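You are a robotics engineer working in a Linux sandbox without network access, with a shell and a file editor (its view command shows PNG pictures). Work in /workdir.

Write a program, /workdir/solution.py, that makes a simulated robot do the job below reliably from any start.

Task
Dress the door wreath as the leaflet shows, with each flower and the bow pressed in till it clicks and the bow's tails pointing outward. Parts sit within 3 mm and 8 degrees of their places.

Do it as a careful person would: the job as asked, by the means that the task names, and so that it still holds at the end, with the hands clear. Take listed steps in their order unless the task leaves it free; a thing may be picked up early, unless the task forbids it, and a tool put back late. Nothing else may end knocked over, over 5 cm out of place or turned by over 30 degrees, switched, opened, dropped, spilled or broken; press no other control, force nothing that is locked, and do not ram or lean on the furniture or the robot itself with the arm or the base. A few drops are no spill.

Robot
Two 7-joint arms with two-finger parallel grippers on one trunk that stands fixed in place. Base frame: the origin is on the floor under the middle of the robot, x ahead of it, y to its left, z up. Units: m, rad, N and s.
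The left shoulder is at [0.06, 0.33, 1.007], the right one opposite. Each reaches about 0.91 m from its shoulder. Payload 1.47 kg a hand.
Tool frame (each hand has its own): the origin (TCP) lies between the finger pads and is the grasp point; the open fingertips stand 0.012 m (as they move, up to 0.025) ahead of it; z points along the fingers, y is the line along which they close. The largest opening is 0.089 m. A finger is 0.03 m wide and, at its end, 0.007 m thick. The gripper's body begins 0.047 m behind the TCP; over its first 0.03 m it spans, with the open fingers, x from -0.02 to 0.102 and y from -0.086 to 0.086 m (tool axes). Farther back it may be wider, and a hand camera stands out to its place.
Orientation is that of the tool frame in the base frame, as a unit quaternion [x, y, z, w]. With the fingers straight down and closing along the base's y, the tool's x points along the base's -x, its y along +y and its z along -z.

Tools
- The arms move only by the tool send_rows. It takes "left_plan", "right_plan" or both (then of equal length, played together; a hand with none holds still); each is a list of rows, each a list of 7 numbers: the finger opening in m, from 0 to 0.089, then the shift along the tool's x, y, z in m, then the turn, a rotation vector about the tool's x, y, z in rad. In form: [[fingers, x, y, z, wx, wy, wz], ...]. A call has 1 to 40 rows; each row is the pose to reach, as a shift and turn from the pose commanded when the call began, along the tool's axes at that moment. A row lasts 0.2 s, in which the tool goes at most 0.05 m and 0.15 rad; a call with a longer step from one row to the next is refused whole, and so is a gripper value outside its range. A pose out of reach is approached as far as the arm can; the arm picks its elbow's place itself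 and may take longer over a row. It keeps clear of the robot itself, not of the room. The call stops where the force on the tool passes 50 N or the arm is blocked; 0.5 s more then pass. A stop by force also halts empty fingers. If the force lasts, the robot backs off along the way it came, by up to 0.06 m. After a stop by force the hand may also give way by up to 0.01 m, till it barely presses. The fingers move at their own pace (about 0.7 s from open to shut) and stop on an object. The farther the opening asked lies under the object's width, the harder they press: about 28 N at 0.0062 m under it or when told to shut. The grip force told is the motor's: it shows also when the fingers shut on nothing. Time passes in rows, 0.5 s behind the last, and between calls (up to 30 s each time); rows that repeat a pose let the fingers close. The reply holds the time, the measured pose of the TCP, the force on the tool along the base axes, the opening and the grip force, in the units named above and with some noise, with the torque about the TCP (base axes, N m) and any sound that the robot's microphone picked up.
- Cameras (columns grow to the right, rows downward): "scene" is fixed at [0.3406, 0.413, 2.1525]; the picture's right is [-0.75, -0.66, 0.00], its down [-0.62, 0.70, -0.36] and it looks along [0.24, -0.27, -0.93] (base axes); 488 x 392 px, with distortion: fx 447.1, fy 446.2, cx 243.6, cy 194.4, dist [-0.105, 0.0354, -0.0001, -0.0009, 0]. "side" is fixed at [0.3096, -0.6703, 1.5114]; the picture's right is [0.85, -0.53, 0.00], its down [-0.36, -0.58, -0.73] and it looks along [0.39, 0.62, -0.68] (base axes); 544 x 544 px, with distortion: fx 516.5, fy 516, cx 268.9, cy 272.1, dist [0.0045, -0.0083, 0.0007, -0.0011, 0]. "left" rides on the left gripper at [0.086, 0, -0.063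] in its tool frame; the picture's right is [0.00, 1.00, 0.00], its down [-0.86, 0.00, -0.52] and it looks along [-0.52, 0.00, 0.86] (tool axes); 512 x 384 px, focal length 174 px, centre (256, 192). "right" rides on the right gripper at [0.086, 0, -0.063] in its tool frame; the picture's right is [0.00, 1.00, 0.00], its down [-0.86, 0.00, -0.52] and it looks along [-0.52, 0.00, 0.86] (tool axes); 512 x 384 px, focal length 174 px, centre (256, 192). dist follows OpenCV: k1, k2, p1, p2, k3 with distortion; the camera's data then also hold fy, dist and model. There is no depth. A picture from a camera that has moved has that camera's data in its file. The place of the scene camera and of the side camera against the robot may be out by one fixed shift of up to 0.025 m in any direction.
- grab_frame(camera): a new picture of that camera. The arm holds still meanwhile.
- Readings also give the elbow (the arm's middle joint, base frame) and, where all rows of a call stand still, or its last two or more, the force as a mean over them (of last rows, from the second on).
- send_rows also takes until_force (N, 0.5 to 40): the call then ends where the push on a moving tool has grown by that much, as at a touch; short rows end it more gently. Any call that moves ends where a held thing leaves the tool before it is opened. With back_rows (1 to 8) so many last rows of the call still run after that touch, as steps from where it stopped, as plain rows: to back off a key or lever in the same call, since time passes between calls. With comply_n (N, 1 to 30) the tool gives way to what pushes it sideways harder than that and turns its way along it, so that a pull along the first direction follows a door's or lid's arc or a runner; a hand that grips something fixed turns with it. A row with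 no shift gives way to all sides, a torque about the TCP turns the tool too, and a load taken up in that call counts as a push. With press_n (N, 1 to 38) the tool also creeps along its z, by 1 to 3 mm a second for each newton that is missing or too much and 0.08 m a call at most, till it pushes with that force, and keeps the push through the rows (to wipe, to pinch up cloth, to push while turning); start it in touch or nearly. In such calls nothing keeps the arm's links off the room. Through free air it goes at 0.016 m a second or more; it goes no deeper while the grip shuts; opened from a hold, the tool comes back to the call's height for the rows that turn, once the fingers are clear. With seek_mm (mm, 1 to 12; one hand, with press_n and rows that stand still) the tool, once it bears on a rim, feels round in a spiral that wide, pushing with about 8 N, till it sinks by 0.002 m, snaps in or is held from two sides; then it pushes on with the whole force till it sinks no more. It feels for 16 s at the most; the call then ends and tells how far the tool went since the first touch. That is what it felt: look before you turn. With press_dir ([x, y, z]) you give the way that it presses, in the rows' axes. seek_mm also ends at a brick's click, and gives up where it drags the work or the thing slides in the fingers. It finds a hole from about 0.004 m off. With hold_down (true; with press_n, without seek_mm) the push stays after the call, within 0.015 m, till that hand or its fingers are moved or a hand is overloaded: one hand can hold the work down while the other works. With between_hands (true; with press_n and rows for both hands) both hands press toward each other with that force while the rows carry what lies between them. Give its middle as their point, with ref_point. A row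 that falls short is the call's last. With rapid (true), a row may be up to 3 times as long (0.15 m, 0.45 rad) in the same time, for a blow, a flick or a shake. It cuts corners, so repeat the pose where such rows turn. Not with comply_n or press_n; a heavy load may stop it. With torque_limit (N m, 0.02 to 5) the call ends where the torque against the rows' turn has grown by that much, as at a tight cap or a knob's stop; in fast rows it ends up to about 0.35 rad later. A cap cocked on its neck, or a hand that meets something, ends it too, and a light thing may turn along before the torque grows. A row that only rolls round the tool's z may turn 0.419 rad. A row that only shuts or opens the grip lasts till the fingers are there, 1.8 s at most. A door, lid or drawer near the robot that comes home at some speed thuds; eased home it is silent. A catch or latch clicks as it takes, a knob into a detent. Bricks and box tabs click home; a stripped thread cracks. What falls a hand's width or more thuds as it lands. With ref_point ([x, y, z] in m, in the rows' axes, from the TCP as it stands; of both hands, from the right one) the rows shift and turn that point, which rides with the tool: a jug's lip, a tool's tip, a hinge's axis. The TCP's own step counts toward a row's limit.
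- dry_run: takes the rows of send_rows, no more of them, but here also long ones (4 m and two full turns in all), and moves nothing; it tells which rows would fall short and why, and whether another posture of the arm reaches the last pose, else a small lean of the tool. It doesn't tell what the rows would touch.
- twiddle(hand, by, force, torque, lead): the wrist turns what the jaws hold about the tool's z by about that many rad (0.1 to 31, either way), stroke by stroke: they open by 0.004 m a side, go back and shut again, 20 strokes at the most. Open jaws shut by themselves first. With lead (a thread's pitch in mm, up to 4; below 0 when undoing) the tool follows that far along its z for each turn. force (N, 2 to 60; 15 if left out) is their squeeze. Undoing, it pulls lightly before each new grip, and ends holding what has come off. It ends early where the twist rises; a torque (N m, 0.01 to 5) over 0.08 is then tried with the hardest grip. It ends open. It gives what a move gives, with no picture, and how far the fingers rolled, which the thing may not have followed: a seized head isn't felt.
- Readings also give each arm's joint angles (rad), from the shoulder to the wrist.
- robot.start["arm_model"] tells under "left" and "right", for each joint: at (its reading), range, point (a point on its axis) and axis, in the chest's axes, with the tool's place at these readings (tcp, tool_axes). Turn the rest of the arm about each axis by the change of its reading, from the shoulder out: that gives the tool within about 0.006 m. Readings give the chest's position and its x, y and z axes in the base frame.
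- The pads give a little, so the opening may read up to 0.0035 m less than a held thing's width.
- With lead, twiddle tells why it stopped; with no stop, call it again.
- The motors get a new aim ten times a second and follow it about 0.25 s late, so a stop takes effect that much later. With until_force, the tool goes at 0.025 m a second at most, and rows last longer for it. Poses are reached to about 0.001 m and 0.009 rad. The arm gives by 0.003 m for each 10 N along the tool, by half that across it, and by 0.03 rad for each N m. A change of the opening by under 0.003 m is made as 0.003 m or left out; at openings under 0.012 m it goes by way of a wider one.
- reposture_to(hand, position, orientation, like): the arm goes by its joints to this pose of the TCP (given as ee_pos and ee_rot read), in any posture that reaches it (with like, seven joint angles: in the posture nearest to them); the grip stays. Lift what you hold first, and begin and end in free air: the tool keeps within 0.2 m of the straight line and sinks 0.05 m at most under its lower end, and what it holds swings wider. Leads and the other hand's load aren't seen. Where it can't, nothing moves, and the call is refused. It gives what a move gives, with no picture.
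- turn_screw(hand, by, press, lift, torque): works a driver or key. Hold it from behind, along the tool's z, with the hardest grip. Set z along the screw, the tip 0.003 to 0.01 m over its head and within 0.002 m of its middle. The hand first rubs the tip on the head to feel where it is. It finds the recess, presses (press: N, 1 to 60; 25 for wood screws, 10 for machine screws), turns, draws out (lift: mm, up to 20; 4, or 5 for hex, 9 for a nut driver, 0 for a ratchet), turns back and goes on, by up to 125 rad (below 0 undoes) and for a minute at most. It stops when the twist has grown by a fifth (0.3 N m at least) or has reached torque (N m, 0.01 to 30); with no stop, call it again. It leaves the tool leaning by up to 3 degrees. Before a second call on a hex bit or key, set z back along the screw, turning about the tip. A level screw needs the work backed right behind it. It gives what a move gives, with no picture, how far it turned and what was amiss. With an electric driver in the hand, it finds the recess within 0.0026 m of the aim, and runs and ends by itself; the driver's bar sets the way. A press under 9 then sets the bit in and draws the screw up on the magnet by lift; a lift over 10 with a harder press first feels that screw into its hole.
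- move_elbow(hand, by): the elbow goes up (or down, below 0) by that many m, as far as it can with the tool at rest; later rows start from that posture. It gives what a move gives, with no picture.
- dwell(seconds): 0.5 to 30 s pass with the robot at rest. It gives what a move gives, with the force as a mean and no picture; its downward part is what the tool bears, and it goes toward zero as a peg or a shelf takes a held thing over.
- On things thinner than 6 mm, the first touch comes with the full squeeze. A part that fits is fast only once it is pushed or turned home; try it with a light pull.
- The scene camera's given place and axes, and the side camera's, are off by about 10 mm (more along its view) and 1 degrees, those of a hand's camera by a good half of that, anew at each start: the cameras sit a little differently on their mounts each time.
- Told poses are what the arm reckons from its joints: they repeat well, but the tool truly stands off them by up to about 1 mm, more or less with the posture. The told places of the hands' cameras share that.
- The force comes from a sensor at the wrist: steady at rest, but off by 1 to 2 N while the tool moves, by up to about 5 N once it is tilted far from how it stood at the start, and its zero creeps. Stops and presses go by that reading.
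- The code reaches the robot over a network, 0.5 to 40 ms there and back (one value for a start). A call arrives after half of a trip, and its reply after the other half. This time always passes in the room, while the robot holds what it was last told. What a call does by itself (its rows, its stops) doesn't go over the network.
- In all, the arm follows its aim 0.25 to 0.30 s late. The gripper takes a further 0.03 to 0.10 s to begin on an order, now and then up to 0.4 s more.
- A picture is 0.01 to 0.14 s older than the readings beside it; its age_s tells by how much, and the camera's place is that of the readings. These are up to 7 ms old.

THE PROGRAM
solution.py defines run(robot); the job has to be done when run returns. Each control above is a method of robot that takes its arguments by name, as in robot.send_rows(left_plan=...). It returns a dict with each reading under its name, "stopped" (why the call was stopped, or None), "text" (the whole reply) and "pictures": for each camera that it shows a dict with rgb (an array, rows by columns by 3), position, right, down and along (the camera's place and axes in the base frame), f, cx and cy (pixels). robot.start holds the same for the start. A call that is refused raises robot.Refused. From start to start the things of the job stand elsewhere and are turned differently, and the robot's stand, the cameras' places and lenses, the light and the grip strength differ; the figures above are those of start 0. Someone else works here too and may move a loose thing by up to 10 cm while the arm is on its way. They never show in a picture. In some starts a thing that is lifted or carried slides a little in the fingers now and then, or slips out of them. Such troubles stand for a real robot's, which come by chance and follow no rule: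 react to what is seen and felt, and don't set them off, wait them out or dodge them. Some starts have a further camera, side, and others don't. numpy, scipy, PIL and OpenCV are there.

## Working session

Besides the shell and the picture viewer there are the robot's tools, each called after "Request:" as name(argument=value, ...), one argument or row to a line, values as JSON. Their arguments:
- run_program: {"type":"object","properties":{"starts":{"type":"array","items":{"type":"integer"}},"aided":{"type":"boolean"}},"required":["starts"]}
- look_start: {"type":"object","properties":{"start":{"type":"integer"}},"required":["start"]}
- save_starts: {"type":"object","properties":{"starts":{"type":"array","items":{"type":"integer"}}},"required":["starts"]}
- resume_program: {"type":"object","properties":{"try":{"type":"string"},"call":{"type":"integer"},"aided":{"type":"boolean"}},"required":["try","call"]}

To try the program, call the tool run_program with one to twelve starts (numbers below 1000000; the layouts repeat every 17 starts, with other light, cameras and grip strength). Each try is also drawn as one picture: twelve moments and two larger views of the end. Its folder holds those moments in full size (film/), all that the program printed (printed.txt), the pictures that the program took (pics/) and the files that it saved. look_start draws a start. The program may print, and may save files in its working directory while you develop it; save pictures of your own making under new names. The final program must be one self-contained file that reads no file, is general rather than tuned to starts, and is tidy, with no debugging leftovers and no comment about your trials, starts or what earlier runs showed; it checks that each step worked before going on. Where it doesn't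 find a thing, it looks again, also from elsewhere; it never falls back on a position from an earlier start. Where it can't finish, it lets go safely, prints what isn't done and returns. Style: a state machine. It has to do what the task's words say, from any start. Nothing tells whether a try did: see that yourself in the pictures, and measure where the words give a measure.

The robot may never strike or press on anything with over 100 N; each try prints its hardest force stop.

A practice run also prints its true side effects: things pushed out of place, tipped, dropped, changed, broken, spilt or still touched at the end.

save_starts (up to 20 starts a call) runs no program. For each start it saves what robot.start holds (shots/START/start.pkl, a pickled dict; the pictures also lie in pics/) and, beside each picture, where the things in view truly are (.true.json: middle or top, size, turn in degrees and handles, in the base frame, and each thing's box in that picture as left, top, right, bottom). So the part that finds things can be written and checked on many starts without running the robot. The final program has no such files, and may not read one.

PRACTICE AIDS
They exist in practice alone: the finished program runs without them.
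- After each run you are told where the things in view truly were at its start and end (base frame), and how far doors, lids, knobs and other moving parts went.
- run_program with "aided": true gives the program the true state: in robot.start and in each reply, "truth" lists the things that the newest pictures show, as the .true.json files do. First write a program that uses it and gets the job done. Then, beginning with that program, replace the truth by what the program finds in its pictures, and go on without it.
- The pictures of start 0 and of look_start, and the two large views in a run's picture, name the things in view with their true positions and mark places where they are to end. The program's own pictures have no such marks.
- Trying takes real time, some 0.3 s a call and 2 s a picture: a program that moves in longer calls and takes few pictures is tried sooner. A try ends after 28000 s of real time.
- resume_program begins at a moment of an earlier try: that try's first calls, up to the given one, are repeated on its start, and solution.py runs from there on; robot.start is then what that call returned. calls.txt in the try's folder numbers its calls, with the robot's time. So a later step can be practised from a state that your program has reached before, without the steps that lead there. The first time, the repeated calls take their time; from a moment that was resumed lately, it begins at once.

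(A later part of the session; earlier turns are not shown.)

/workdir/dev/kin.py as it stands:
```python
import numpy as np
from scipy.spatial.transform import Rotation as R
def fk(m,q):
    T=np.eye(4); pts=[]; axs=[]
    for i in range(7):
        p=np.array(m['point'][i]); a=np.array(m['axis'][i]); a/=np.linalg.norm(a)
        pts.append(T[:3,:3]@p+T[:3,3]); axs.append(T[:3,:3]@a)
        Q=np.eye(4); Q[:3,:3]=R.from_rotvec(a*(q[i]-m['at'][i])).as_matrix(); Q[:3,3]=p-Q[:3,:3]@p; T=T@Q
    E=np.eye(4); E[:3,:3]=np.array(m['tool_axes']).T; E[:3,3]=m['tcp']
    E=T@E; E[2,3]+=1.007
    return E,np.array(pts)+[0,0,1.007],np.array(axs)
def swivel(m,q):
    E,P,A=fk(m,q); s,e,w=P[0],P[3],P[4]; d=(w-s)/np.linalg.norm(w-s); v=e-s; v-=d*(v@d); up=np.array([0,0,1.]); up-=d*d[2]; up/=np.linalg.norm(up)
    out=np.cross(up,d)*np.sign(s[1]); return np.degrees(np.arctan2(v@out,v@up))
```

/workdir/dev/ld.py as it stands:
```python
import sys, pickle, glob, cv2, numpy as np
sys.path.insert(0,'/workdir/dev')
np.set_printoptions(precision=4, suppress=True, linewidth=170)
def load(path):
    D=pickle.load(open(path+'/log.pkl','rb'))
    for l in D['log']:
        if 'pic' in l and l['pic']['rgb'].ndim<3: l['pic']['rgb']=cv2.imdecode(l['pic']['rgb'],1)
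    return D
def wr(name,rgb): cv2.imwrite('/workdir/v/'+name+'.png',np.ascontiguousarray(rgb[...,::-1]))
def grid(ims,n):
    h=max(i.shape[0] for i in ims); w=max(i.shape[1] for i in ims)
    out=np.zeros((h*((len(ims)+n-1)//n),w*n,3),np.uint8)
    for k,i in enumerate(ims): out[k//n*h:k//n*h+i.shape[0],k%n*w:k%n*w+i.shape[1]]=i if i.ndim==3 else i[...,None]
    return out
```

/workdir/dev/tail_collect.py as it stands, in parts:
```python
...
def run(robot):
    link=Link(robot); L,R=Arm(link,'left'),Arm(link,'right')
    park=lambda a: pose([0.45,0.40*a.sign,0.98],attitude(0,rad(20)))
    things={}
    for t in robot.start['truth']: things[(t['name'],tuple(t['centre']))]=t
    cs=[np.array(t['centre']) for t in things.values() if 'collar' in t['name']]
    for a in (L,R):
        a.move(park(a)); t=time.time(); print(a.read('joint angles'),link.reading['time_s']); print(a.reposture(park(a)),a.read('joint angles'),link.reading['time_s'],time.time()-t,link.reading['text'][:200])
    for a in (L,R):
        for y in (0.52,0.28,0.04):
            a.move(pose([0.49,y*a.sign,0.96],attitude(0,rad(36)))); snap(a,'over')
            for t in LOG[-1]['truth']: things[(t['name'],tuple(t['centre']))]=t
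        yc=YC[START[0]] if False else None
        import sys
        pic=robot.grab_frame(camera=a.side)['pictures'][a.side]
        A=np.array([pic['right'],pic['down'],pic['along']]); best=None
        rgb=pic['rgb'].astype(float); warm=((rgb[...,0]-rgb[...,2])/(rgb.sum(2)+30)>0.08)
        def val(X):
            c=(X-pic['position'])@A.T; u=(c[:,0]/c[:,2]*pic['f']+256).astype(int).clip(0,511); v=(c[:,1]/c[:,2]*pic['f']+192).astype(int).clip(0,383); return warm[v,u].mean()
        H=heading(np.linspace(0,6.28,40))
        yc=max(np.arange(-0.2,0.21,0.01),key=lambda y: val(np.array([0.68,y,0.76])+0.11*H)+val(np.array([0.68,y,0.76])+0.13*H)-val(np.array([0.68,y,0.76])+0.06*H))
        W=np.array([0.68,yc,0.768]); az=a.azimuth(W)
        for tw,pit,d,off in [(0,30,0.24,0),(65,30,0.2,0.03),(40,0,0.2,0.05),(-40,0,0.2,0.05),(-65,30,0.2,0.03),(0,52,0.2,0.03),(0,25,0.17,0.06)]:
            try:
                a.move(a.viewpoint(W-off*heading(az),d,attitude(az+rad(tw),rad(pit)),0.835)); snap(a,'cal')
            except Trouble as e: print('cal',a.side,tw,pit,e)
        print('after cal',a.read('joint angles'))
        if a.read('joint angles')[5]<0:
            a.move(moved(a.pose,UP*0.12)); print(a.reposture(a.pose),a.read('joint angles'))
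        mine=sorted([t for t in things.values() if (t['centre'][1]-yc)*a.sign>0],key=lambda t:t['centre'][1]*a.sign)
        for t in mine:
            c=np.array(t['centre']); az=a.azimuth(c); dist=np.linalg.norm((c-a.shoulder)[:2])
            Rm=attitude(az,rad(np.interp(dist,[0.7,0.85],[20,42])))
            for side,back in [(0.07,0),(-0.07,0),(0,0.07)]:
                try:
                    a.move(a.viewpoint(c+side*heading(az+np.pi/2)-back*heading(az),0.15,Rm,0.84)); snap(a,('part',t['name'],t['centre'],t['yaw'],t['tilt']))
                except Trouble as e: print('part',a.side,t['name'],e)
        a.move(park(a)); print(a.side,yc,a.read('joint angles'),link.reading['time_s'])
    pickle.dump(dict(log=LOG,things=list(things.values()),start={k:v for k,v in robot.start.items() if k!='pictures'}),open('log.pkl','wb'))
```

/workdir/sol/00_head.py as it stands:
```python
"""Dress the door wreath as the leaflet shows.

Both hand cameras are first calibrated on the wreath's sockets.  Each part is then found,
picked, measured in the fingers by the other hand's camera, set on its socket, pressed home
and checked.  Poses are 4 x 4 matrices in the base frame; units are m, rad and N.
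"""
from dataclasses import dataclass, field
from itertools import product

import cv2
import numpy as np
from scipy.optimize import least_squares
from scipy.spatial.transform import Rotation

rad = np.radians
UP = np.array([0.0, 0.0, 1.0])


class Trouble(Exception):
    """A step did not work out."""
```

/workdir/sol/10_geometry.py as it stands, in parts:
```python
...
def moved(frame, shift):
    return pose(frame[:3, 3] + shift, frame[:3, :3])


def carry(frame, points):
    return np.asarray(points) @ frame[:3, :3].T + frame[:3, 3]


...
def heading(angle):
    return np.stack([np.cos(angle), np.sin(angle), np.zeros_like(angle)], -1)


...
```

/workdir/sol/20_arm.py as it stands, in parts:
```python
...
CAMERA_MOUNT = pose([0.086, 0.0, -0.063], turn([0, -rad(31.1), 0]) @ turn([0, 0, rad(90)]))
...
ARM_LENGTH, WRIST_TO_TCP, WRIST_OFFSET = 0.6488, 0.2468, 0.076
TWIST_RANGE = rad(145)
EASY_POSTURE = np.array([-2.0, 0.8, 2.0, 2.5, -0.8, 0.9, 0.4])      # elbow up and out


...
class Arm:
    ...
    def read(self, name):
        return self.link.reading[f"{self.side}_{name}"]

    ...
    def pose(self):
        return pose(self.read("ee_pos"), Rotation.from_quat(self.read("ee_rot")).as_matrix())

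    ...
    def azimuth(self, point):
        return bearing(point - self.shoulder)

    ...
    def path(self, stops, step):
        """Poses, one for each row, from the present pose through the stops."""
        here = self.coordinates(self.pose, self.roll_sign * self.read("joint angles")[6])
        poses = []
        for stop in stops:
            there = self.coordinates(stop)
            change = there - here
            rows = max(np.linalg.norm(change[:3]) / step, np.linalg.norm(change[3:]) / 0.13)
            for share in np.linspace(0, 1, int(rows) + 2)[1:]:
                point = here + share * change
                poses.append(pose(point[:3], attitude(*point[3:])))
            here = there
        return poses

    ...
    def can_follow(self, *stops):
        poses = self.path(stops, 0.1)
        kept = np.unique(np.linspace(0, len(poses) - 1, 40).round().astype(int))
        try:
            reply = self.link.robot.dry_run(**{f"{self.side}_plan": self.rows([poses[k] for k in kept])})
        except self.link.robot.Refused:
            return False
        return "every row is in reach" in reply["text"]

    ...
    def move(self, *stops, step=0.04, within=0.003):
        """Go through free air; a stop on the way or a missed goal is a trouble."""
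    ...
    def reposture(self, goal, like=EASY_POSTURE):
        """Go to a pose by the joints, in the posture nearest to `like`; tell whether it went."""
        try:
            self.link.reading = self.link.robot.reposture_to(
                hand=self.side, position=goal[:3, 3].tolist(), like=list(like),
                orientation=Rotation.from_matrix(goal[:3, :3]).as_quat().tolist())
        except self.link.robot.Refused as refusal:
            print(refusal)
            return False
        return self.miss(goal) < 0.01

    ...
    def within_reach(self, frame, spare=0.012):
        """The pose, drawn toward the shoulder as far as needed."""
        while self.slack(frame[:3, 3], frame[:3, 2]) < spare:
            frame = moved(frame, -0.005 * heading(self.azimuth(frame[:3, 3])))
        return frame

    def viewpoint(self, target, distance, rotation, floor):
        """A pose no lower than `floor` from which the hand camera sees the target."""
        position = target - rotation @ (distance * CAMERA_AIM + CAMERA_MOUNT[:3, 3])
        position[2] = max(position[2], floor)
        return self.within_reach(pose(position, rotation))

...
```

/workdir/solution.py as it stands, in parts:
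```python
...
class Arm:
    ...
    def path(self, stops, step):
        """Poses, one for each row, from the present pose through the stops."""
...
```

```bash
cd /workdir && python - <<'EOF'
s=open('sol/20_arm.py').read()
s=s.replace('''        except self.link.robot.Refused as refusal:
            print(refusal)
            return False''','''        except self.link.robot.Refused:
            return False''')
s=s.replace('''TWIST_RANGE = rad(145)
''','''TWIST_RANGE = rad(145)
TRAVEL_HEIGHT, SWING_HEIGHT = 0.875, 0.95
''')
s=s.replace('''    def viewpoint(self''','''    def raised(self, frame, height, spare=0.004):
        return self.within_reach(moved(frame, UP * max(0.0, height - frame[2, 3])), spare)

    def travel(self, goal, *ahead, within=0.003):
        """Go to a pose over the things on the table, in a posture that also reaches `ahead`."""
        stops = [self.raised(self.pose, TRAVEL_HEIGHT), self.raised(goal, TRAVEL_HEIGHT), goal]
        if not self.can_follow(*stops, *ahead):
            backed = moved(self.pose, -0.04 * heading(self.azimuth(self.pose[:3, 3])))
            self.move(self.raised(backed, SWING_HEIGHT, 0.04), within=0.03)
            if not (self.reposture(self.raised(goal, SWING_HEIGHT, 0.02))
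                    and self.can_follow(*stops[1:], *ahead)):
                raise Trouble(f"the {self.side} arm cannot reach there")
            stops = stops[1:]
        self.move(*stops, within=within)

    def viewpoint(self''')
s=s.replace('''            rows = max(np.linalg.norm(change[:3]) / step, np.linalg.norm(change[3:]) / 0.13)
''','''            rows = max(np.linalg.norm(change[:3]) / step, np.linalg.norm(change[3:]) / 0.13)
            if rows < 0.03 and stop is not stops[-1]:
                continue
''')
open('sol/20_arm.py','w').write(s)
s=open('dev/tail_collect.py').read()
s=s.replace("""        a.move(park(a)); t=time.time(); print(a.read('joint angles'),link.reading['time_s']); print(a.reposture(park(a)),a.read('joint angles'),link.reading['time_s'],time.time()-t,link.reading['text'][:200])
""","        a.move(park(a))\n")
s=s.replace("""        print('after cal',a.read('joint angles'))
        if a.read('joint angles')[5]<0:
            a.move(moved(a.pose,UP*0.12)); print(a.reposture(a.pose),a.read('joint angles'))
""","")
s=s.replace("(0,52,0.2,0.03),(0,25,0.17,0.06)]","(0,25,0.17,0.06),(0,42,0.2,0.03)]")
s=s.replace("a.move(a.viewpoint(c+side","(a.travel if side>0 else a.move)(a.viewpoint(c+side")
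s=s.replace("a.move(park(a)); print(a.side,yc,a.read('joint angles'),link.reading['time_s'])","a.travel(park(a))")
open('dev/tail_collect.py','w').write(s)
EOF
cat sol/00_head.py sol/10_geometry.py sol/20_arm.py dev/tail_collect.py > solution.py
```

```text
(no output)
```

Request:
run_program(
  starts=[18,20,21,23,24,25,27,31],
  aided=true,
)

```text
start 18: the program ran to its end; ended at 147 s after 163 calls; force stops 0; side effects: none; picture: runs/011_start18/film.png
truly, at the start (base frame, m): leaf collar middle [0.745, 0.468, 0.745], turned -179.0 degrees; leaf collar middle [0.778, 0.373, 0.745], turned -3.0 degrees; leaf collar middle [0.745, -0.065, 0.745], turned -26.0 degrees; leaf collar middle [0.729, -0.169, 0.745], turned -3.0 degrees; blue ribbon bow middle [0.62, -0.383, 0.759], turned 25.0 degrees; purple paper rose middle [0.54, -0.341, 0.752], turned 38.0 degrees; red paper gerbera middle [0.669, 0.639, 0.758], turned 76.0 degrees; white paper daisy middle [0.835, 0.474, 0.758], turned -58.0 degrees; pink paper rose middle [0.857, -0.099, 0.752], turned -63.0 degrees; yellow paper gerbera middle [0.544, -0.211, 0.762], turned -91.0 degrees; white paper daisy middle [0.631, 0.326, 0.753], turned 104.0 degrees; white paper daisy middle [0.621, -0.068, 0.762], turned -91.0 degrees; yellow paper gerbera middle [0.636, 0.522, 0.762], turned -90.0 degrees; pink paper rose middle [0.576, 0.326, 0.752], turned 5.0 degrees; white paper daisy middle [0.545, -0.067, 0.762], turned -91.0 degrees; red paper gerbera middle [0.621, -0.14, 0.762], turned -91.0 degrees
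truly, at the end (base frame, m): leaf collar middle [0.745, 0.468, 0.745], turned -179.0 degrees; leaf collar middle [0.778, 0.373, 0.745], turned -3.0 degrees; leaf collar middle [0.745, -0.065, 0.745], turned -26.0 degrees; leaf collar middle [0.729, -0.169, 0.745], turned -3.0 degrees; blue ribbon bow middle [0.62, -0.383, 0.759], turned 25.0 degrees; purple paper rose middle [0.54, -0.341, 0.752], turned 38.0 degrees; red paper gerbera middle [0.669, 0.639, 0.758], turned 76.0 degrees; white paper daisy middle [0.835, 0.474, 0.758], turned -58.0 degrees; pink paper rose middle [0.857, -0.099, 0.752], turned -63.0 degrees; yellow paper gerbera middle [0.544, -0.211, 0.762], turned -91.0 degrees; white paper daisy middle [0.631, 0.326, 0.753], turned 104.0 degrees; white paper daisy middle [0.621, -0.068, 0.762], turned -91.0 degrees; yellow paper gerbera middle [0.636, 0.522, 0.762], turned -90.0 degrees; pink paper rose middle [0.576, 0.326, 0.752], turned 5.0 degrees; white paper daisy middle [0.545, -0.067, 0.762], turned -91.0 degrees; red paper gerbera middle [0.621, -0.14, 0.762], turned -91.0 degrees

start 20: the program ran to its end; ended at 145 s after 163 calls; force stops 0; side effects: none; picture: runs/011_start20/film.png
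truly, at the start (base frame, m): leaf collar middle [0.754, 0.376, 0.745], turned -174.0 degrees; leaf collar middle [0.761, 0.262, 0.745], turned 67.0 degrees; leaf collar middle [0.761, -0.181, 0.745], turned 116.0 degrees; leaf collar middle [0.852, -0.369, 0.745], turned 165.0 degrees; blue ribbon bow middle [0.604, -0.447, 0.759], turned -44.0 degrees; purple paper rose middle [0.53, -0.413, 0.752], turned -11.0 degrees; red paper gerbera middle [0.56, 0.422, 0.762], turned -90.0 degrees; white paper daisy middle [0.751, 0.525, 0.758], turned 95.0 degrees; pink paper rose middle [0.835, -0.286, 0.752], turned -138.0 degrees; yellow paper gerbera middle [0.566, -0.293, 0.762], turned -89.0 degrees; white paper daisy middle [0.507, 0.273, 0.758], turned 2.0 degrees; white paper daisy middle [0.815, -0.479, 0.758], turned 79.0 degrees; yellow paper gerbera middle [0.636, 0.422, 0.762], turned -90.0 degrees; pink paper rose middle [0.602, 0.522, 0.752], turned -3.0 degrees; white paper daisy middle [0.529, -0.194, 0.762], turned -108.0 degrees; red paper gerbera middle [0.642, -0.22, 0.762], turned -89.0 degrees
truly, at the end (base frame, m): leaf collar middle [0.754, 0.376, 0.745], turned -174.0 degrees; leaf collar middle [0.761, 0.262, 0.745], turned 67.0 degrees; leaf collar middle [0.761, -0.181, 0.745], turned 116.0 degrees; leaf collar middle [0.852, -0.369, 0.745], turned 165.0 degrees; blue ribbon bow middle [0.604, -0.447, 0.759], turned -44.0 degrees; purple paper rose middle [0.53, -0.413, 0.752], turned -11.0 degrees; red paper gerbera middle [0.56, 0.422, 0.762], turned -90.0 degrees; white paper daisy middle [0.751, 0.525, 0.758], turned 95.0 degrees; pink paper rose middle [0.835, -0.286, 0.752], turned -138.0 degrees; yellow paper gerbera middle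 [0.566, -0.293, 0.762], turned -89.0 degrees; white paper daisy middle [0.507, 0.273, 0.758], turned 2.0 degrees; white paper daisy middle [0.815, -0.479, 0.758], turned 79.0 degrees; yellow paper gerbera middle [0.636, 0.422, 0.762], turned -90.0 degrees; pink paper rose middle [0.602, 0.522, 0.752], turned -3.0 degrees; white paper daisy middle [0.529, -0.194, 0.762], turned -108.0 degrees; red paper gerbera middle [0.642, -0.22, 0.762], turned -89.0 degrees

start 21: the program ran to its end; ended at 148 s after 162 calls; force stops 0; side effects: none; picture: runs/011_start21/film.png
truly, at the start (base frame, m): leaf collar middle [0.866, 0.327, 0.745], turned -91.0 degrees; leaf collar middle [0.829, 0.203, 0.745], turned 164.0 degrees; leaf collar middle [0.745, -0.265, 0.745], turned -26.0 degrees; leaf collar middle [0.73, -0.371, 0.745], turned -2.0 degrees; blue ribbon bow middle [0.857, -0.492, 0.759], turned -119.0 degrees; purple paper rose middle [0.881, -0.326, 0.752], turned 79.0 degrees; red paper gerbera middle [0.673, 0.309, 0.762], turned 2.0 degrees; white paper daisy middle [0.5, 0.157, 0.758], turned -40.0 degrees; pink paper rose middle [0.701, -0.534, 0.752], turned -96.0 degrees; yellow paper gerbera middle [0.549, -0.469, 0.758], turned -144.0 degrees; white paper daisy middle [0.528, 0.417, 0.758], turned -5.0 degrees; white paper daisy middle [0.636, -0.278, 0.762], turned -90.0 degrees; yellow paper gerbera middle [0.613, 0.414, 0.758], turned 45.0 degrees; pink paper rose middle [0.709, 0.193, 0.752], turned 73.0 degrees; white paper daisy middle [0.509, -0.378, 0.758], turned 168.0 degrees; red paper gerbera middle [0.515, -0.252, 0.758], turned 43.0 degrees
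truly, at the end (base frame, m): leaf collar middle [0.866, 0.327, 0.745], turned -91.0 degrees; leaf collar middle [0.829, 0.203, 0.745], turned 164.0 degrees; leaf collar middle [0.745, -0.265, 0.745], turned -26.0 degrees; leaf collar middle [0.73, -0.371, 0.745], turned -2.0 degrees; blue ribbon bow middle [0.857, -0.492, 0.759], turned -119.0 degrees; purple paper rose middle [0.881, -0.326, 0.752], turned 79.0 degrees; red paper gerbera middle [0.673, 0.309, 0.762], turned 2.0 degrees; white paper daisy middle [0.5, 0.157, 0.758], turned -40.0 degrees; pink paper rose middle [0.701, -0.534, 0.752], turned -96.0 degrees; yellow paper gerbera middle [0.549, -0.469, 0.758], turned -144.0 degrees; white paper daisy middle [0.528, 0.417, 0.758], turned -5.0 degrees; white paper daisy middle [0.636, -0.278, 0.762], turned -90.0 degrees; yellow paper gerbera middle [0.613, 0.414, 0.758], turned 45.0 degrees; pink paper rose middle [0.709, 0.193, 0.752], turned 73.0 degrees; white paper daisy middle [0.509, -0.378, 0.758], turned 168.0 degrees; red paper gerbera middle [0.515, -0.252, 0.758], turned 43.0 degrees

start 23: the program ran to its end; ended at 155 s after 162 calls; force stops 0; side effects: none; picture: runs/011_start23/film.png
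truly, at the start (base frame, m): leaf collar middle [0.726, 0.413, 0.745], turned -98.0 degrees; leaf collar middle [0.778, 0.273, 0.745], turned -140.0 degrees; leaf collar middle [0.82, -0.17, 0.745], turned 58.0 degrees; leaf collar middle [0.884, -0.383, 0.745], turned -7.0 degrees; blue ribbon bow middle [0.755, -0.476, 0.759], turned -23.0 degrees; purple paper rose middle [0.558, -0.403, 0.752], turned -61.0 degrees; red paper gerbera middle [0.56, 0.422, 0.762], turned -90.0 degrees; white paper daisy middle [0.633, 0.52, 0.758], turned -44.0 degrees; pink paper rose middle [0.764, -0.276, 0.752], turned -32.0 degrees; yellow paper gerbera middle [0.522, -0.289, 0.761], turned 144.0 degrees; white paper daisy middle [0.56, 0.278, 0.762], turned -90.0 degrees; white paper daisy middle [0.627, -0.429, 0.758], turned 5.0 degrees; yellow paper gerbera middle [0.636, 0.422, 0.762], turned -90.0 degrees; pink paper rose middle [0.522, 0.508, 0.752], turned 153.0 degrees; white paper daisy middle [0.507, -0.173, 0.758], turned -66.0 degrees; red paper gerbera middle [0.635, -0.241, 0.762], turned -89.0 degrees
truly, at the end (base frame, m): leaf collar middle [0.726, 0.413, 0.745], turned -98.0 degrees; leaf collar middle [0.778, 0.273, 0.745], turned -140.0 degrees; leaf collar middle [0.82, -0.17, 0.745], turned 58.0 degrees; leaf collar middle [0.884, -0.383, 0.745], turned -7.0 degrees; blue ribbon bow middle [0.755, -0.476, 0.759], turned -23.0 degrees; purple paper rose middle [0.558, -0.403, 0.752], turned -61.0 degrees; red paper gerbera middle [0.56, 0.422, 0.762], turned -90.0 degrees; white paper daisy middle [0.633, 0.52, 0.758], turned -44.0 degrees; pink paper rose middle [0.764, -0.276, 0.752], turned -32.0 degrees; yellow paper gerbera middle [0.522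, -0.289, 0.761], turned 144.0 degrees; white paper daisy middle [0.56, 0.278, 0.762], turned -90.0 degrees; white paper daisy middle [0.627, -0.429, 0.758], turned 5.0 degrees; yellow paper gerbera middle [0.636, 0.422, 0.762], turned -90.0 degrees; pink paper rose middle [0.522, 0.508, 0.752], turned 153.0 degrees; white paper daisy middle [0.507, -0.173, 0.758], turned -66.0 degrees; red paper gerbera middle [0.635, -0.241, 0.762], turned -89.0 degrees

start 24: the program ran to its end; ended at 148 s after 162 calls; force stops 0; side effects: none; picture: runs/011_start24/film.png
truly, at the start (base frame, m): leaf collar middle [0.737, 0.412, 0.745], turned 151.0 degrees; leaf collar middle [0.792, 0.275, 0.745], turned 29.0 degrees; leaf collar middle [0.745, -0.165, 0.745], turned -26.0 degrees; leaf collar middle [0.754, -0.275, 0.745], turned 2.0 degrees; blue ribbon bow middle [0.937, -0.237, 0.759], turned 89.0 degrees; purple paper rose middle [0.568, -0.245, 0.766], turned -88.0 degrees; red paper gerbera middle [0.554, 0.518, 0.758], turned 24.0 degrees; white paper daisy middle [0.636, 0.35, 0.762], turned -90.0 degrees; pink paper rose middle [0.617, -0.392, 0.752], turned -170.0 degrees; yellow paper gerbera middle [0.57, -0.317, 0.762], turned -88.0 degrees; white paper daisy middle [0.56, 0.278, 0.762], turned -90.0 degrees; white paper daisy middle [0.641, -0.171, 0.762], turned -88.0 degrees; yellow paper gerbera middle [0.637, 0.469, 0.758], turned 106.0 degrees; pink paper rose middle [0.487, 0.357, 0.75], turned -173.0 degrees; white paper daisy middle [0.517, -0.182, 0.753], turned 106.0 degrees; red paper gerbera middle [0.705, -0.464, 0.758], turned -170.0 degrees
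truly, at the end (base frame, m): leaf collar middle [0.737, 0.412, 0.745], turned 151.0 degrees; leaf collar middle [0.792, 0.275, 0.745], turned 29.0 degrees; leaf collar middle [0.745, -0.165, 0.745], turned -26.0 degrees; leaf collar middle [0.754, -0.275, 0.745], turned 2.0 degrees; blue ribbon bow middle [0.937, -0.237, 0.759], turned 89.0 degrees; purple paper rose middle [0.568, -0.245, 0.766], turned -88.0 degrees; red paper gerbera middle [0.554, 0.518, 0.758], turned 24.0 degrees; white paper daisy middle [0.636, 0.35, 0.762], turned -90.0 degrees; pink paper rose middle [0.617, -0.392, 0.752], turned -170.0 degrees; yellow paper gerbera middle [0.57, -0.317, 0.762], turned -88.0 degrees; white paper daisy middle [0.56, 0.278, 0.762], turned -90.0 degrees; white paper daisy middle [0.641, -0.171, 0.762], turned -88.0 degrees; yellow paper gerbera middle [0.637, 0.469, 0.758], turned 106.0 degrees; pink paper rose middle [0.487, 0.357, 0.75], turned -173.0 degrees; white paper daisy middle [0.517, -0.182, 0.753], turned 106.0 degrees; red paper gerbera middle [0.705, -0.464, 0.758], turned -170.0 degrees

start 25: the program ran to its end; ended at 149 s after 163 calls; force stops 0; side effects: none; picture: runs/011_start25/film.png
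truly, at the start (base frame, m): leaf collar middle [0.873, 0.304, 0.745], turned 131.0 degrees; leaf collar middle [0.733, 0.185, 0.745], turned -168.0 degrees; leaf collar middle [0.729, -0.289, 0.745], turned -11.0 degrees; leaf collar middle [0.86, -0.461, 0.745], turned 134.0 degrees; blue ribbon bow middle [0.747, -0.548, 0.759], turned 85.0 degrees; purple paper rose middle [0.636, -0.223, 0.752], turned 63.0 degrees; red paper gerbera middle [0.497, 0.319, 0.758], turned 148.0 degrees; white paper daisy middle [0.731, 0.395, 0.758], turned -74.0 degrees; pink paper rose middle [0.847, -0.288, 0.752], turned -163.0 degrees; yellow paper gerbera middle [0.509, -0.44, 0.754], turned 57.0 degrees; white paper daisy middle [0.702, 0.297, 0.758], turned 87.0 degrees; white paper daisy middle [0.715, -0.376, 0.758], turned -17.0 degrees; yellow paper gerbera middle [0.601, 0.408, 0.758], turned 79.0 degrees; pink paper rose middle [0.555, 0.23, 0.766], turned -87.0 degrees; white paper daisy middle [0.56, -0.278, 0.762], turned -90.0 degrees; red paper gerbera middle [0.631, -0.527, 0.758], turned -113.0 degrees
truly, at the end (base frame, m): leaf collar middle [0.873, 0.304, 0.745], turned 131.0 degrees; leaf collar middle [0.733, 0.185, 0.745], turned -168.0 degrees; leaf collar middle [0.729, -0.289, 0.745], turned -11.0 degrees; leaf collar middle [0.86, -0.461, 0.745], turned 134.0 degrees; blue ribbon bow middle [0.747, -0.548, 0.759], turned 85.0 degrees; purple paper rose middle [0.636, -0.223, 0.752], turned 63.0 degrees; red paper gerbera middle [0.497, 0.319, 0.758], turned 148.0 degrees; white paper daisy middle [0.731, 0.395, 0.758], turned -74.0 degrees; pink paper rose middle [0.847, -0.288, 0.752], turned -163.0 degrees; yellow paper gerbera middle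 [0.509, -0.44, 0.754], turned 57.0 degrees; white paper daisy middle [0.702, 0.297, 0.758], turned 87.0 degrees; white paper daisy middle [0.715, -0.376, 0.758], turned -17.0 degrees; yellow paper gerbera middle [0.601, 0.408, 0.758], turned 79.0 degrees; pink paper rose middle [0.555, 0.23, 0.766], turned -87.0 degrees; white paper daisy middle [0.56, -0.278, 0.762], turned -90.0 degrees; red paper gerbera middle [0.631, -0.527, 0.758], turned -113.0 degrees

start 27: the program ran to its end; ended at 152 s after 165 calls; force stops 0; side effects: none; picture: runs/011_start27/film.png
truly, at the start (base frame, m): leaf collar middle [0.839, 0.379, 0.745], turned -6.0 degrees; leaf collar middle [0.786, 0.266, 0.745], turned -68.0 degrees; leaf collar middle [0.745, -0.165, 0.745], turned -26.0 degrees; leaf collar middle [0.745, -0.265, 0.745], turned 4.0 degrees; blue ribbon bow middle [0.723, -0.355, 0.763], turned -90.0 degrees; purple paper rose middle [0.909, -0.354, 0.752], turned 73.0 degrees; red paper gerbera middle [0.652, 0.531, 0.758], turned -84.0 degrees; white paper daisy middle [0.516, 0.487, 0.758], turned -101.0 degrees; pink paper rose middle [0.598, -0.417, 0.752], turned 175.0 degrees; yellow paper gerbera middle [0.516, -0.268, 0.762], turned -54.0 degrees; white paper daisy middle [0.509, 0.253, 0.758], turned -39.0 degrees; white paper daisy middle [0.725, -0.472, 0.758], turned 15.0 degrees; yellow paper gerbera middle [0.636, 0.422, 0.762], turned -90.0 degrees; pink paper rose middle [0.742, 0.495, 0.752], turned 16.0 degrees; white paper daisy middle [0.549, -0.172, 0.762], turned -88.0 degrees; red paper gerbera middle [0.628, -0.242, 0.762], turned -88.0 degrees
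truly, at the end (base frame, m): leaf collar middle [0.839, 0.379, 0.745], turned -6.0 degrees; leaf collar middle [0.786, 0.266, 0.745], turned -68.0 degrees; leaf collar middle [0.745, -0.165, 0.745], turned -26.0 degrees; leaf collar middle [0.745, -0.265, 0.745], turned 4.0 degrees; blue ribbon bow middle [0.723, -0.355, 0.763], turned -90.0 degrees; purple paper rose middle [0.909, -0.354, 0.752], turned 73.0 degrees; red paper gerbera middle [0.652, 0.531, 0.758], turned -84.0 degrees; white paper daisy middle [0.516, 0.487, 0.758], turned -101.0 degrees; pink paper rose middle [0.598, -0.417, 0.752], turned 175.0 degrees; yellow paper gerbera middle [0.516, -0.268, 0.762], turned -54.0 degrees; white paper daisy middle [0.509, 0.253, 0.758], turned -39.0 degrees; white paper daisy middle [0.725, -0.472, 0.758], turned 15.0 degrees; yellow paper gerbera middle [0.636, 0.422, 0.762], turned -90.0 degrees; pink paper rose middle [0.742, 0.495, 0.752], turned 16.0 degrees; white paper daisy middle [0.549, -0.172, 0.762], turned -88.0 degrees; red paper gerbera middle [0.628, -0.242, 0.762], turned -88.0 degrees

start 31: the program ran to its end; ended at 150 s after 162 calls; force stops 0; side effects: none; picture: runs/011_start31/film.png
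truly, at the start (base frame, m): leaf collar middle [0.744, 0.359, 0.745], turned 25.0 degrees; leaf collar middle [0.745, 0.173, 0.745], turned -176.0 degrees; leaf collar middle [0.776, -0.272, 0.745], turned -27.0 degrees; leaf collar middle [0.914, -0.298, 0.745], turned 45.0 degrees; blue ribbon bow middle [0.682, -0.556, 0.759], turned 11.0 degrees; purple paper rose middle [0.521, -0.517, 0.752], turned 178.0 degrees; red paper gerbera middle [0.513, 0.274, 0.758], turned -13.0 degrees; white paper daisy middle [0.849, 0.241, 0.758], turned -167.0 degrees; pink paper rose middle [0.813, -0.596, 0.752], turned -24.0 degrees; yellow paper gerbera middle [0.54, -0.403, 0.762], turned -97.0 degrees; white paper daisy middle [0.692, 0.25, 0.753], turned -57.0 degrees; white paper daisy middle [0.727, -0.363, 0.758], turned 8.0 degrees; yellow paper gerbera middle [0.55, 0.396, 0.758], turned -75.0 degrees; pink paper rose middle [0.695, 0.467, 0.752], turned -105.0 degrees; white paper daisy middle [0.556, -0.26, 0.762], turned -97.0 degrees; red paper gerbera middle [0.623, -0.341, 0.762], turned -97.0 degrees
truly, at the end (base frame, m): leaf collar middle [0.744, 0.359, 0.745], turned 25.0 degrees; leaf collar middle [0.745, 0.173, 0.745], turned -176.0 degrees; leaf collar middle [0.776, -0.272, 0.745], turned -27.0 degrees; leaf collar middle [0.914, -0.298, 0.745], turned 45.0 degrees; blue ribbon bow middle [0.761, -0.577, 0.759], turned -57.0 degrees; purple paper rose middle [0.521, -0.517, 0.752], turned 178.0 degrees; red paper gerbera middle [0.513, 0.274, 0.758], turned -13.0 degrees; white paper daisy middle [0.849, 0.241, 0.758], turned -167.0 degrees; pink paper rose middle [0.813, -0.596, 0.752], turned -24.0 degrees; yellow paper gerbera middle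 [0.54, -0.403, 0.762], turned -97.0 degrees; white paper daisy middle [0.692, 0.25, 0.753], turned -57.0 degrees; white paper daisy middle [0.727, -0.363, 0.758], turned 8.0 degrees; yellow paper gerbera middle [0.55, 0.396, 0.758], turned -75.0 degrees; pink paper rose middle [0.695, 0.467, 0.752], turned -105.0 degrees; white paper daisy middle [0.556, -0.26, 0.762], turned -97.0 degrees; red paper gerbera middle [0.623, -0.341, 0.762], turned -97.0 degrees
```

```bash
cd /workdir; grep -c reposture runs/011*/calls.txt
```

```text
runs/011_start18/calls.txt:0
runs/011_start20/calls.txt:0
runs/011_start21/calls.txt:0
runs/011_start23/calls.txt:0
runs/011_start24/calls.txt:0
runs/011_start25/calls.txt:0
runs/011_start27/calls.txt:0
runs/011_start31/calls.txt:0
```

```bash
cd /workdir
python - <<'EOF'
import sys; sys.path[:0]=['.','dev']
from ld import *
ims=[]
for n in (21,24,25):
    D=load(f'runs/011_start{n}'); o=[l for l in D['log'] if l['tag']=='over']
    ims+=[o[1]['pic']['rgb'],o[2]['pic']['rgb'],o[4]['pic']['rgb']]
wr('a',grid(ims,3))
EOF
```

```text
(no output)
```

View /workdir/v/a.png

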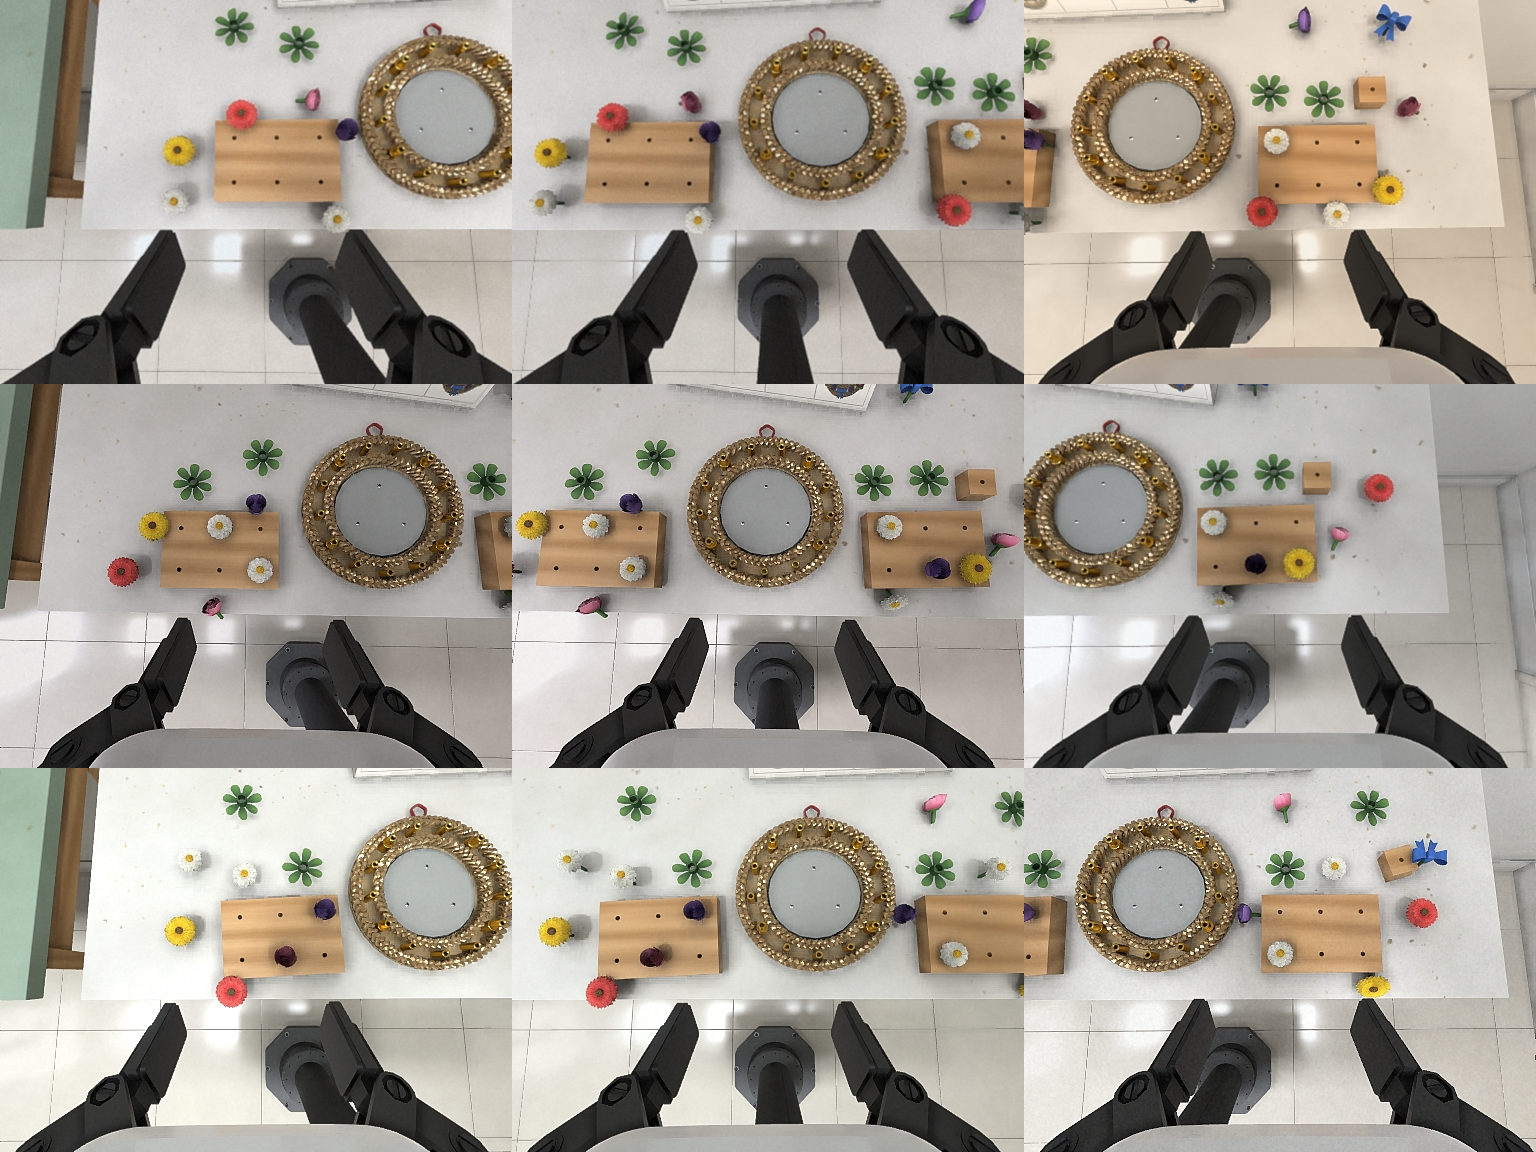

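```bash
cd /workdir && cat > sol/30_view.py <<'EOF'

# ---------------------------------------------------------------------------- pictures

class View:
    """A picture from a hand camera, white-balanced, with the pose that it was taken from."""

    def __init__(self, picture, arm):
        told = pose(picture["position"], np.array([picture[k] for k in ("right", "down", "along")]).T)
        self.tool = told @ np.linalg.inv(CAMERA_MOUNT)
        self.arm, self.gap = arm, arm.gap
        self.focal, self.middle = picture["f"], np.array([picture["cx"], picture["cy"]], float)
        rgb = picture["rgb"].astype(np.float32)
        sample = rgb[:250:3, ::3].reshape(-1, 3)
        bright = sample[sample.min(1) >= np.percentile(sample.min(1), 60)]
        self.rgb = rgb / np.median(bright, axis=0)

    @property
    def camera(self):
        return self.tool @ self.arm.mount

    def project(self, points, camera=None):
        local = carry(np.linalg.inv(self.camera if camera is None else camera), points)
        return local[..., :2] / np.maximum(local[..., 2:], 1e-3) * self.focal + self.middle

    def on_plane(self, pixels, height):
        """Where the rays through these pixels meet a level plane."""
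        flat = (np.asarray(pixels, float) - self.middle) / self.focal
        rays = np.concatenate([flat, np.ones_like(flat[..., :1])], -1) @ self.camera[:3, :3].T
        return self.camera[:3, 3] + rays * (height - self.camera[2, 3]) / np.minimum(rays[..., 2:], -1e-3)

    def sample(self, image, points):
        pixels = self.project(points).astype(np.float32)
        return cv2.remap(image, pixels[..., 0], pixels[..., 1], cv2.INTER_LINEAR)

EOF
cat > dev/off.py <<'EOF'
import sys; sys.path[:0]=['/workdir','/workdir/dev']
from ld import *
import types, glob
s=types.ModuleType('s'); sys.modules['s']=s
exec(compile(''.join(open(f).read() for f in sorted(glob.glob('/workdir/sol/*.py'))),'sol','exec'),s.__dict__)
RUNS=['runs/010_start19']+[f'runs/011_start{n}' for n in (18,20,21,23,24,25,27,31)]
class FakeArm(s.Arm):
    def __init__(a,side):
        a.side=side; a.sign=1 if side=='left' else -1; a.shoulder=np.array([0.06,0.33*a.sign,1.007]); a.mount=s.CAMERA_MOUNT; a._g=0.089; a.offset=np.zeros(3); a.asked_gap=0.089
    gap=property(lambda a:a._g)
def views(D):
    arms={h:FakeArm(h) for h in ('left','right')}
    for l in D['log']:
        if 'pic' in l:
            a=arms[l['side']]; a._g=l['gap']; l['view']=s.View(l['pic'],a)
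    return arms
def u8(x): return np.clip(x*210,0,255).astype(np.uint8)
EOF
python - <<'EOF'
import sys; sys.path[:0]=['dev']
from off import *
ims=[]; H={}
for r in RUNS:
    D=load(r); views(D)
    for k,l in enumerate(D['log']):
        if l['tag'][0]=='part':
            v=l['view']; c=np.array(l['tag'][2]); u=v.project(c); im=cv2.getRectSubPix(v.rgb,(84,84),tuple(u))
            H.setdefault(l['tag'][1],[]).append((im,l['tag'][4]))
rng=np.random.default_rng(0)
for n in H:
    L=H[n]; ly=[x for x in L if x[1]>20]; up=[x for x in L if x[1]<=20]
    sel=[ly[i] for i in rng.permutation(len(ly))[:5]]; sel+=[up[i] for i in rng.permutation(len(up))[:9-len(sel)]]
    ims+=[cv2.resize(u8(x[0]),None,fx=2,fy=2,interpolation=cv2.INTER_CUBIC) for x in sel]
wr('a',grid(ims,9))
EOF
```

```text
(no output)
```

View /workdir/v/a.png

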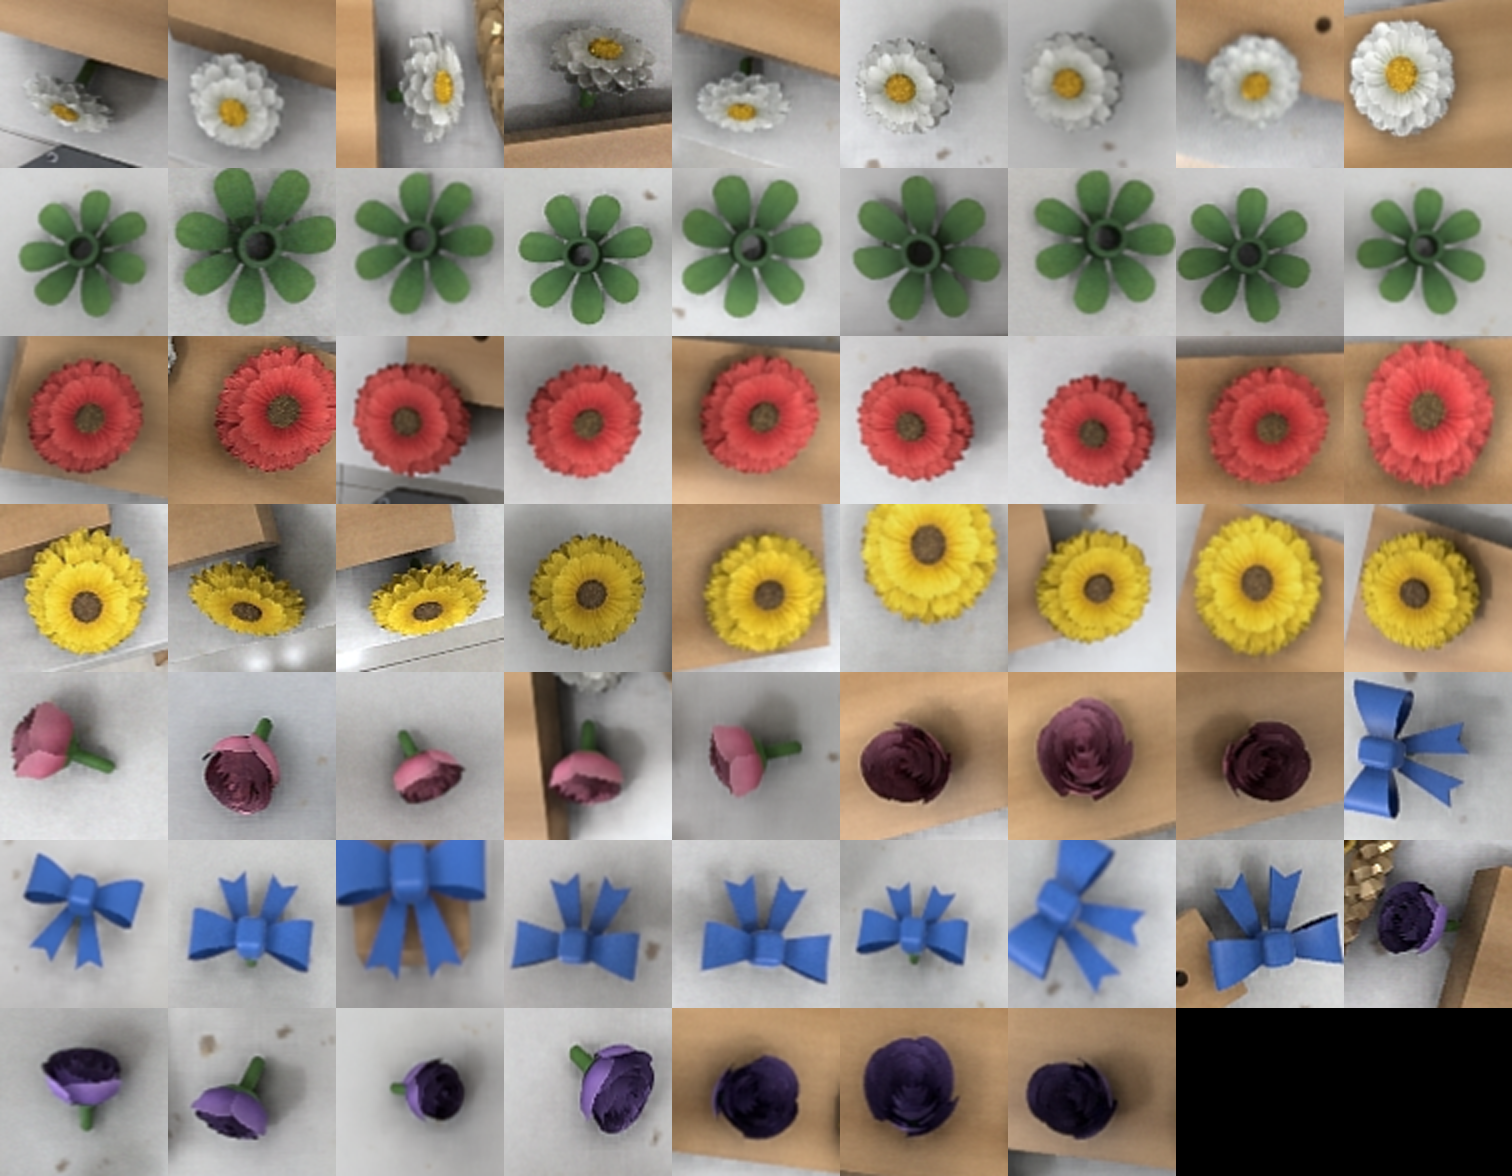

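```bash
cd /workdir && python - <<'EOF'
import sys; sys.path[:0]=['dev']
from off import *
Hh=np.zeros((360,100)); HV=np.zeros((360,100))
for r in RUNS:
    D=load(r); views(D)
    for l in D['log'][::2]:
        hsv=cv2.cvtColor(cv2.GaussianBlur(l['view'].rgb,(0,0),0.6),cv2.COLOR_RGB2HSV)[:230].reshape(-1,3)
        Hh+=np.histogram2d((hsv[:,0]+60)%360,hsv[:,1],[360,100],[[0,360],[0,1]])[0]
        m=hsv[:,1]>0.3
        HV+=np.histogram2d((hsv[m,0]+60)%360,hsv[m,2],[360,100],[[0,360],[0,1.3]])[0]
def im(H):
    a=np.log1p(H.T[::-1]); a=cv2.applyColorMap((np.clip(a/9,0,1)*255).astype(np.uint8),cv2.COLORMAP_INFERNO)[...,::-1].copy(); a=cv2.resize(a,None,fx=3.5,fy=3.5,interpolation=cv2.INTER_NEAREST)
    for h in range(-60,300,20): x=int((h+60)*3.5); cv2.line(a,(x,0),(x,349),(70,70,70),1); cv2.putText(a,str(h),(x,12),0,0.4,(255,255,255))
    for k in range(10): cv2.line(a,(0,35*k),(1260,35*k),(70,70,70),1)
    return a
wr('a',np.vstack([im(Hh),im(HV)]))
EOF
```

```text
(no output)
```

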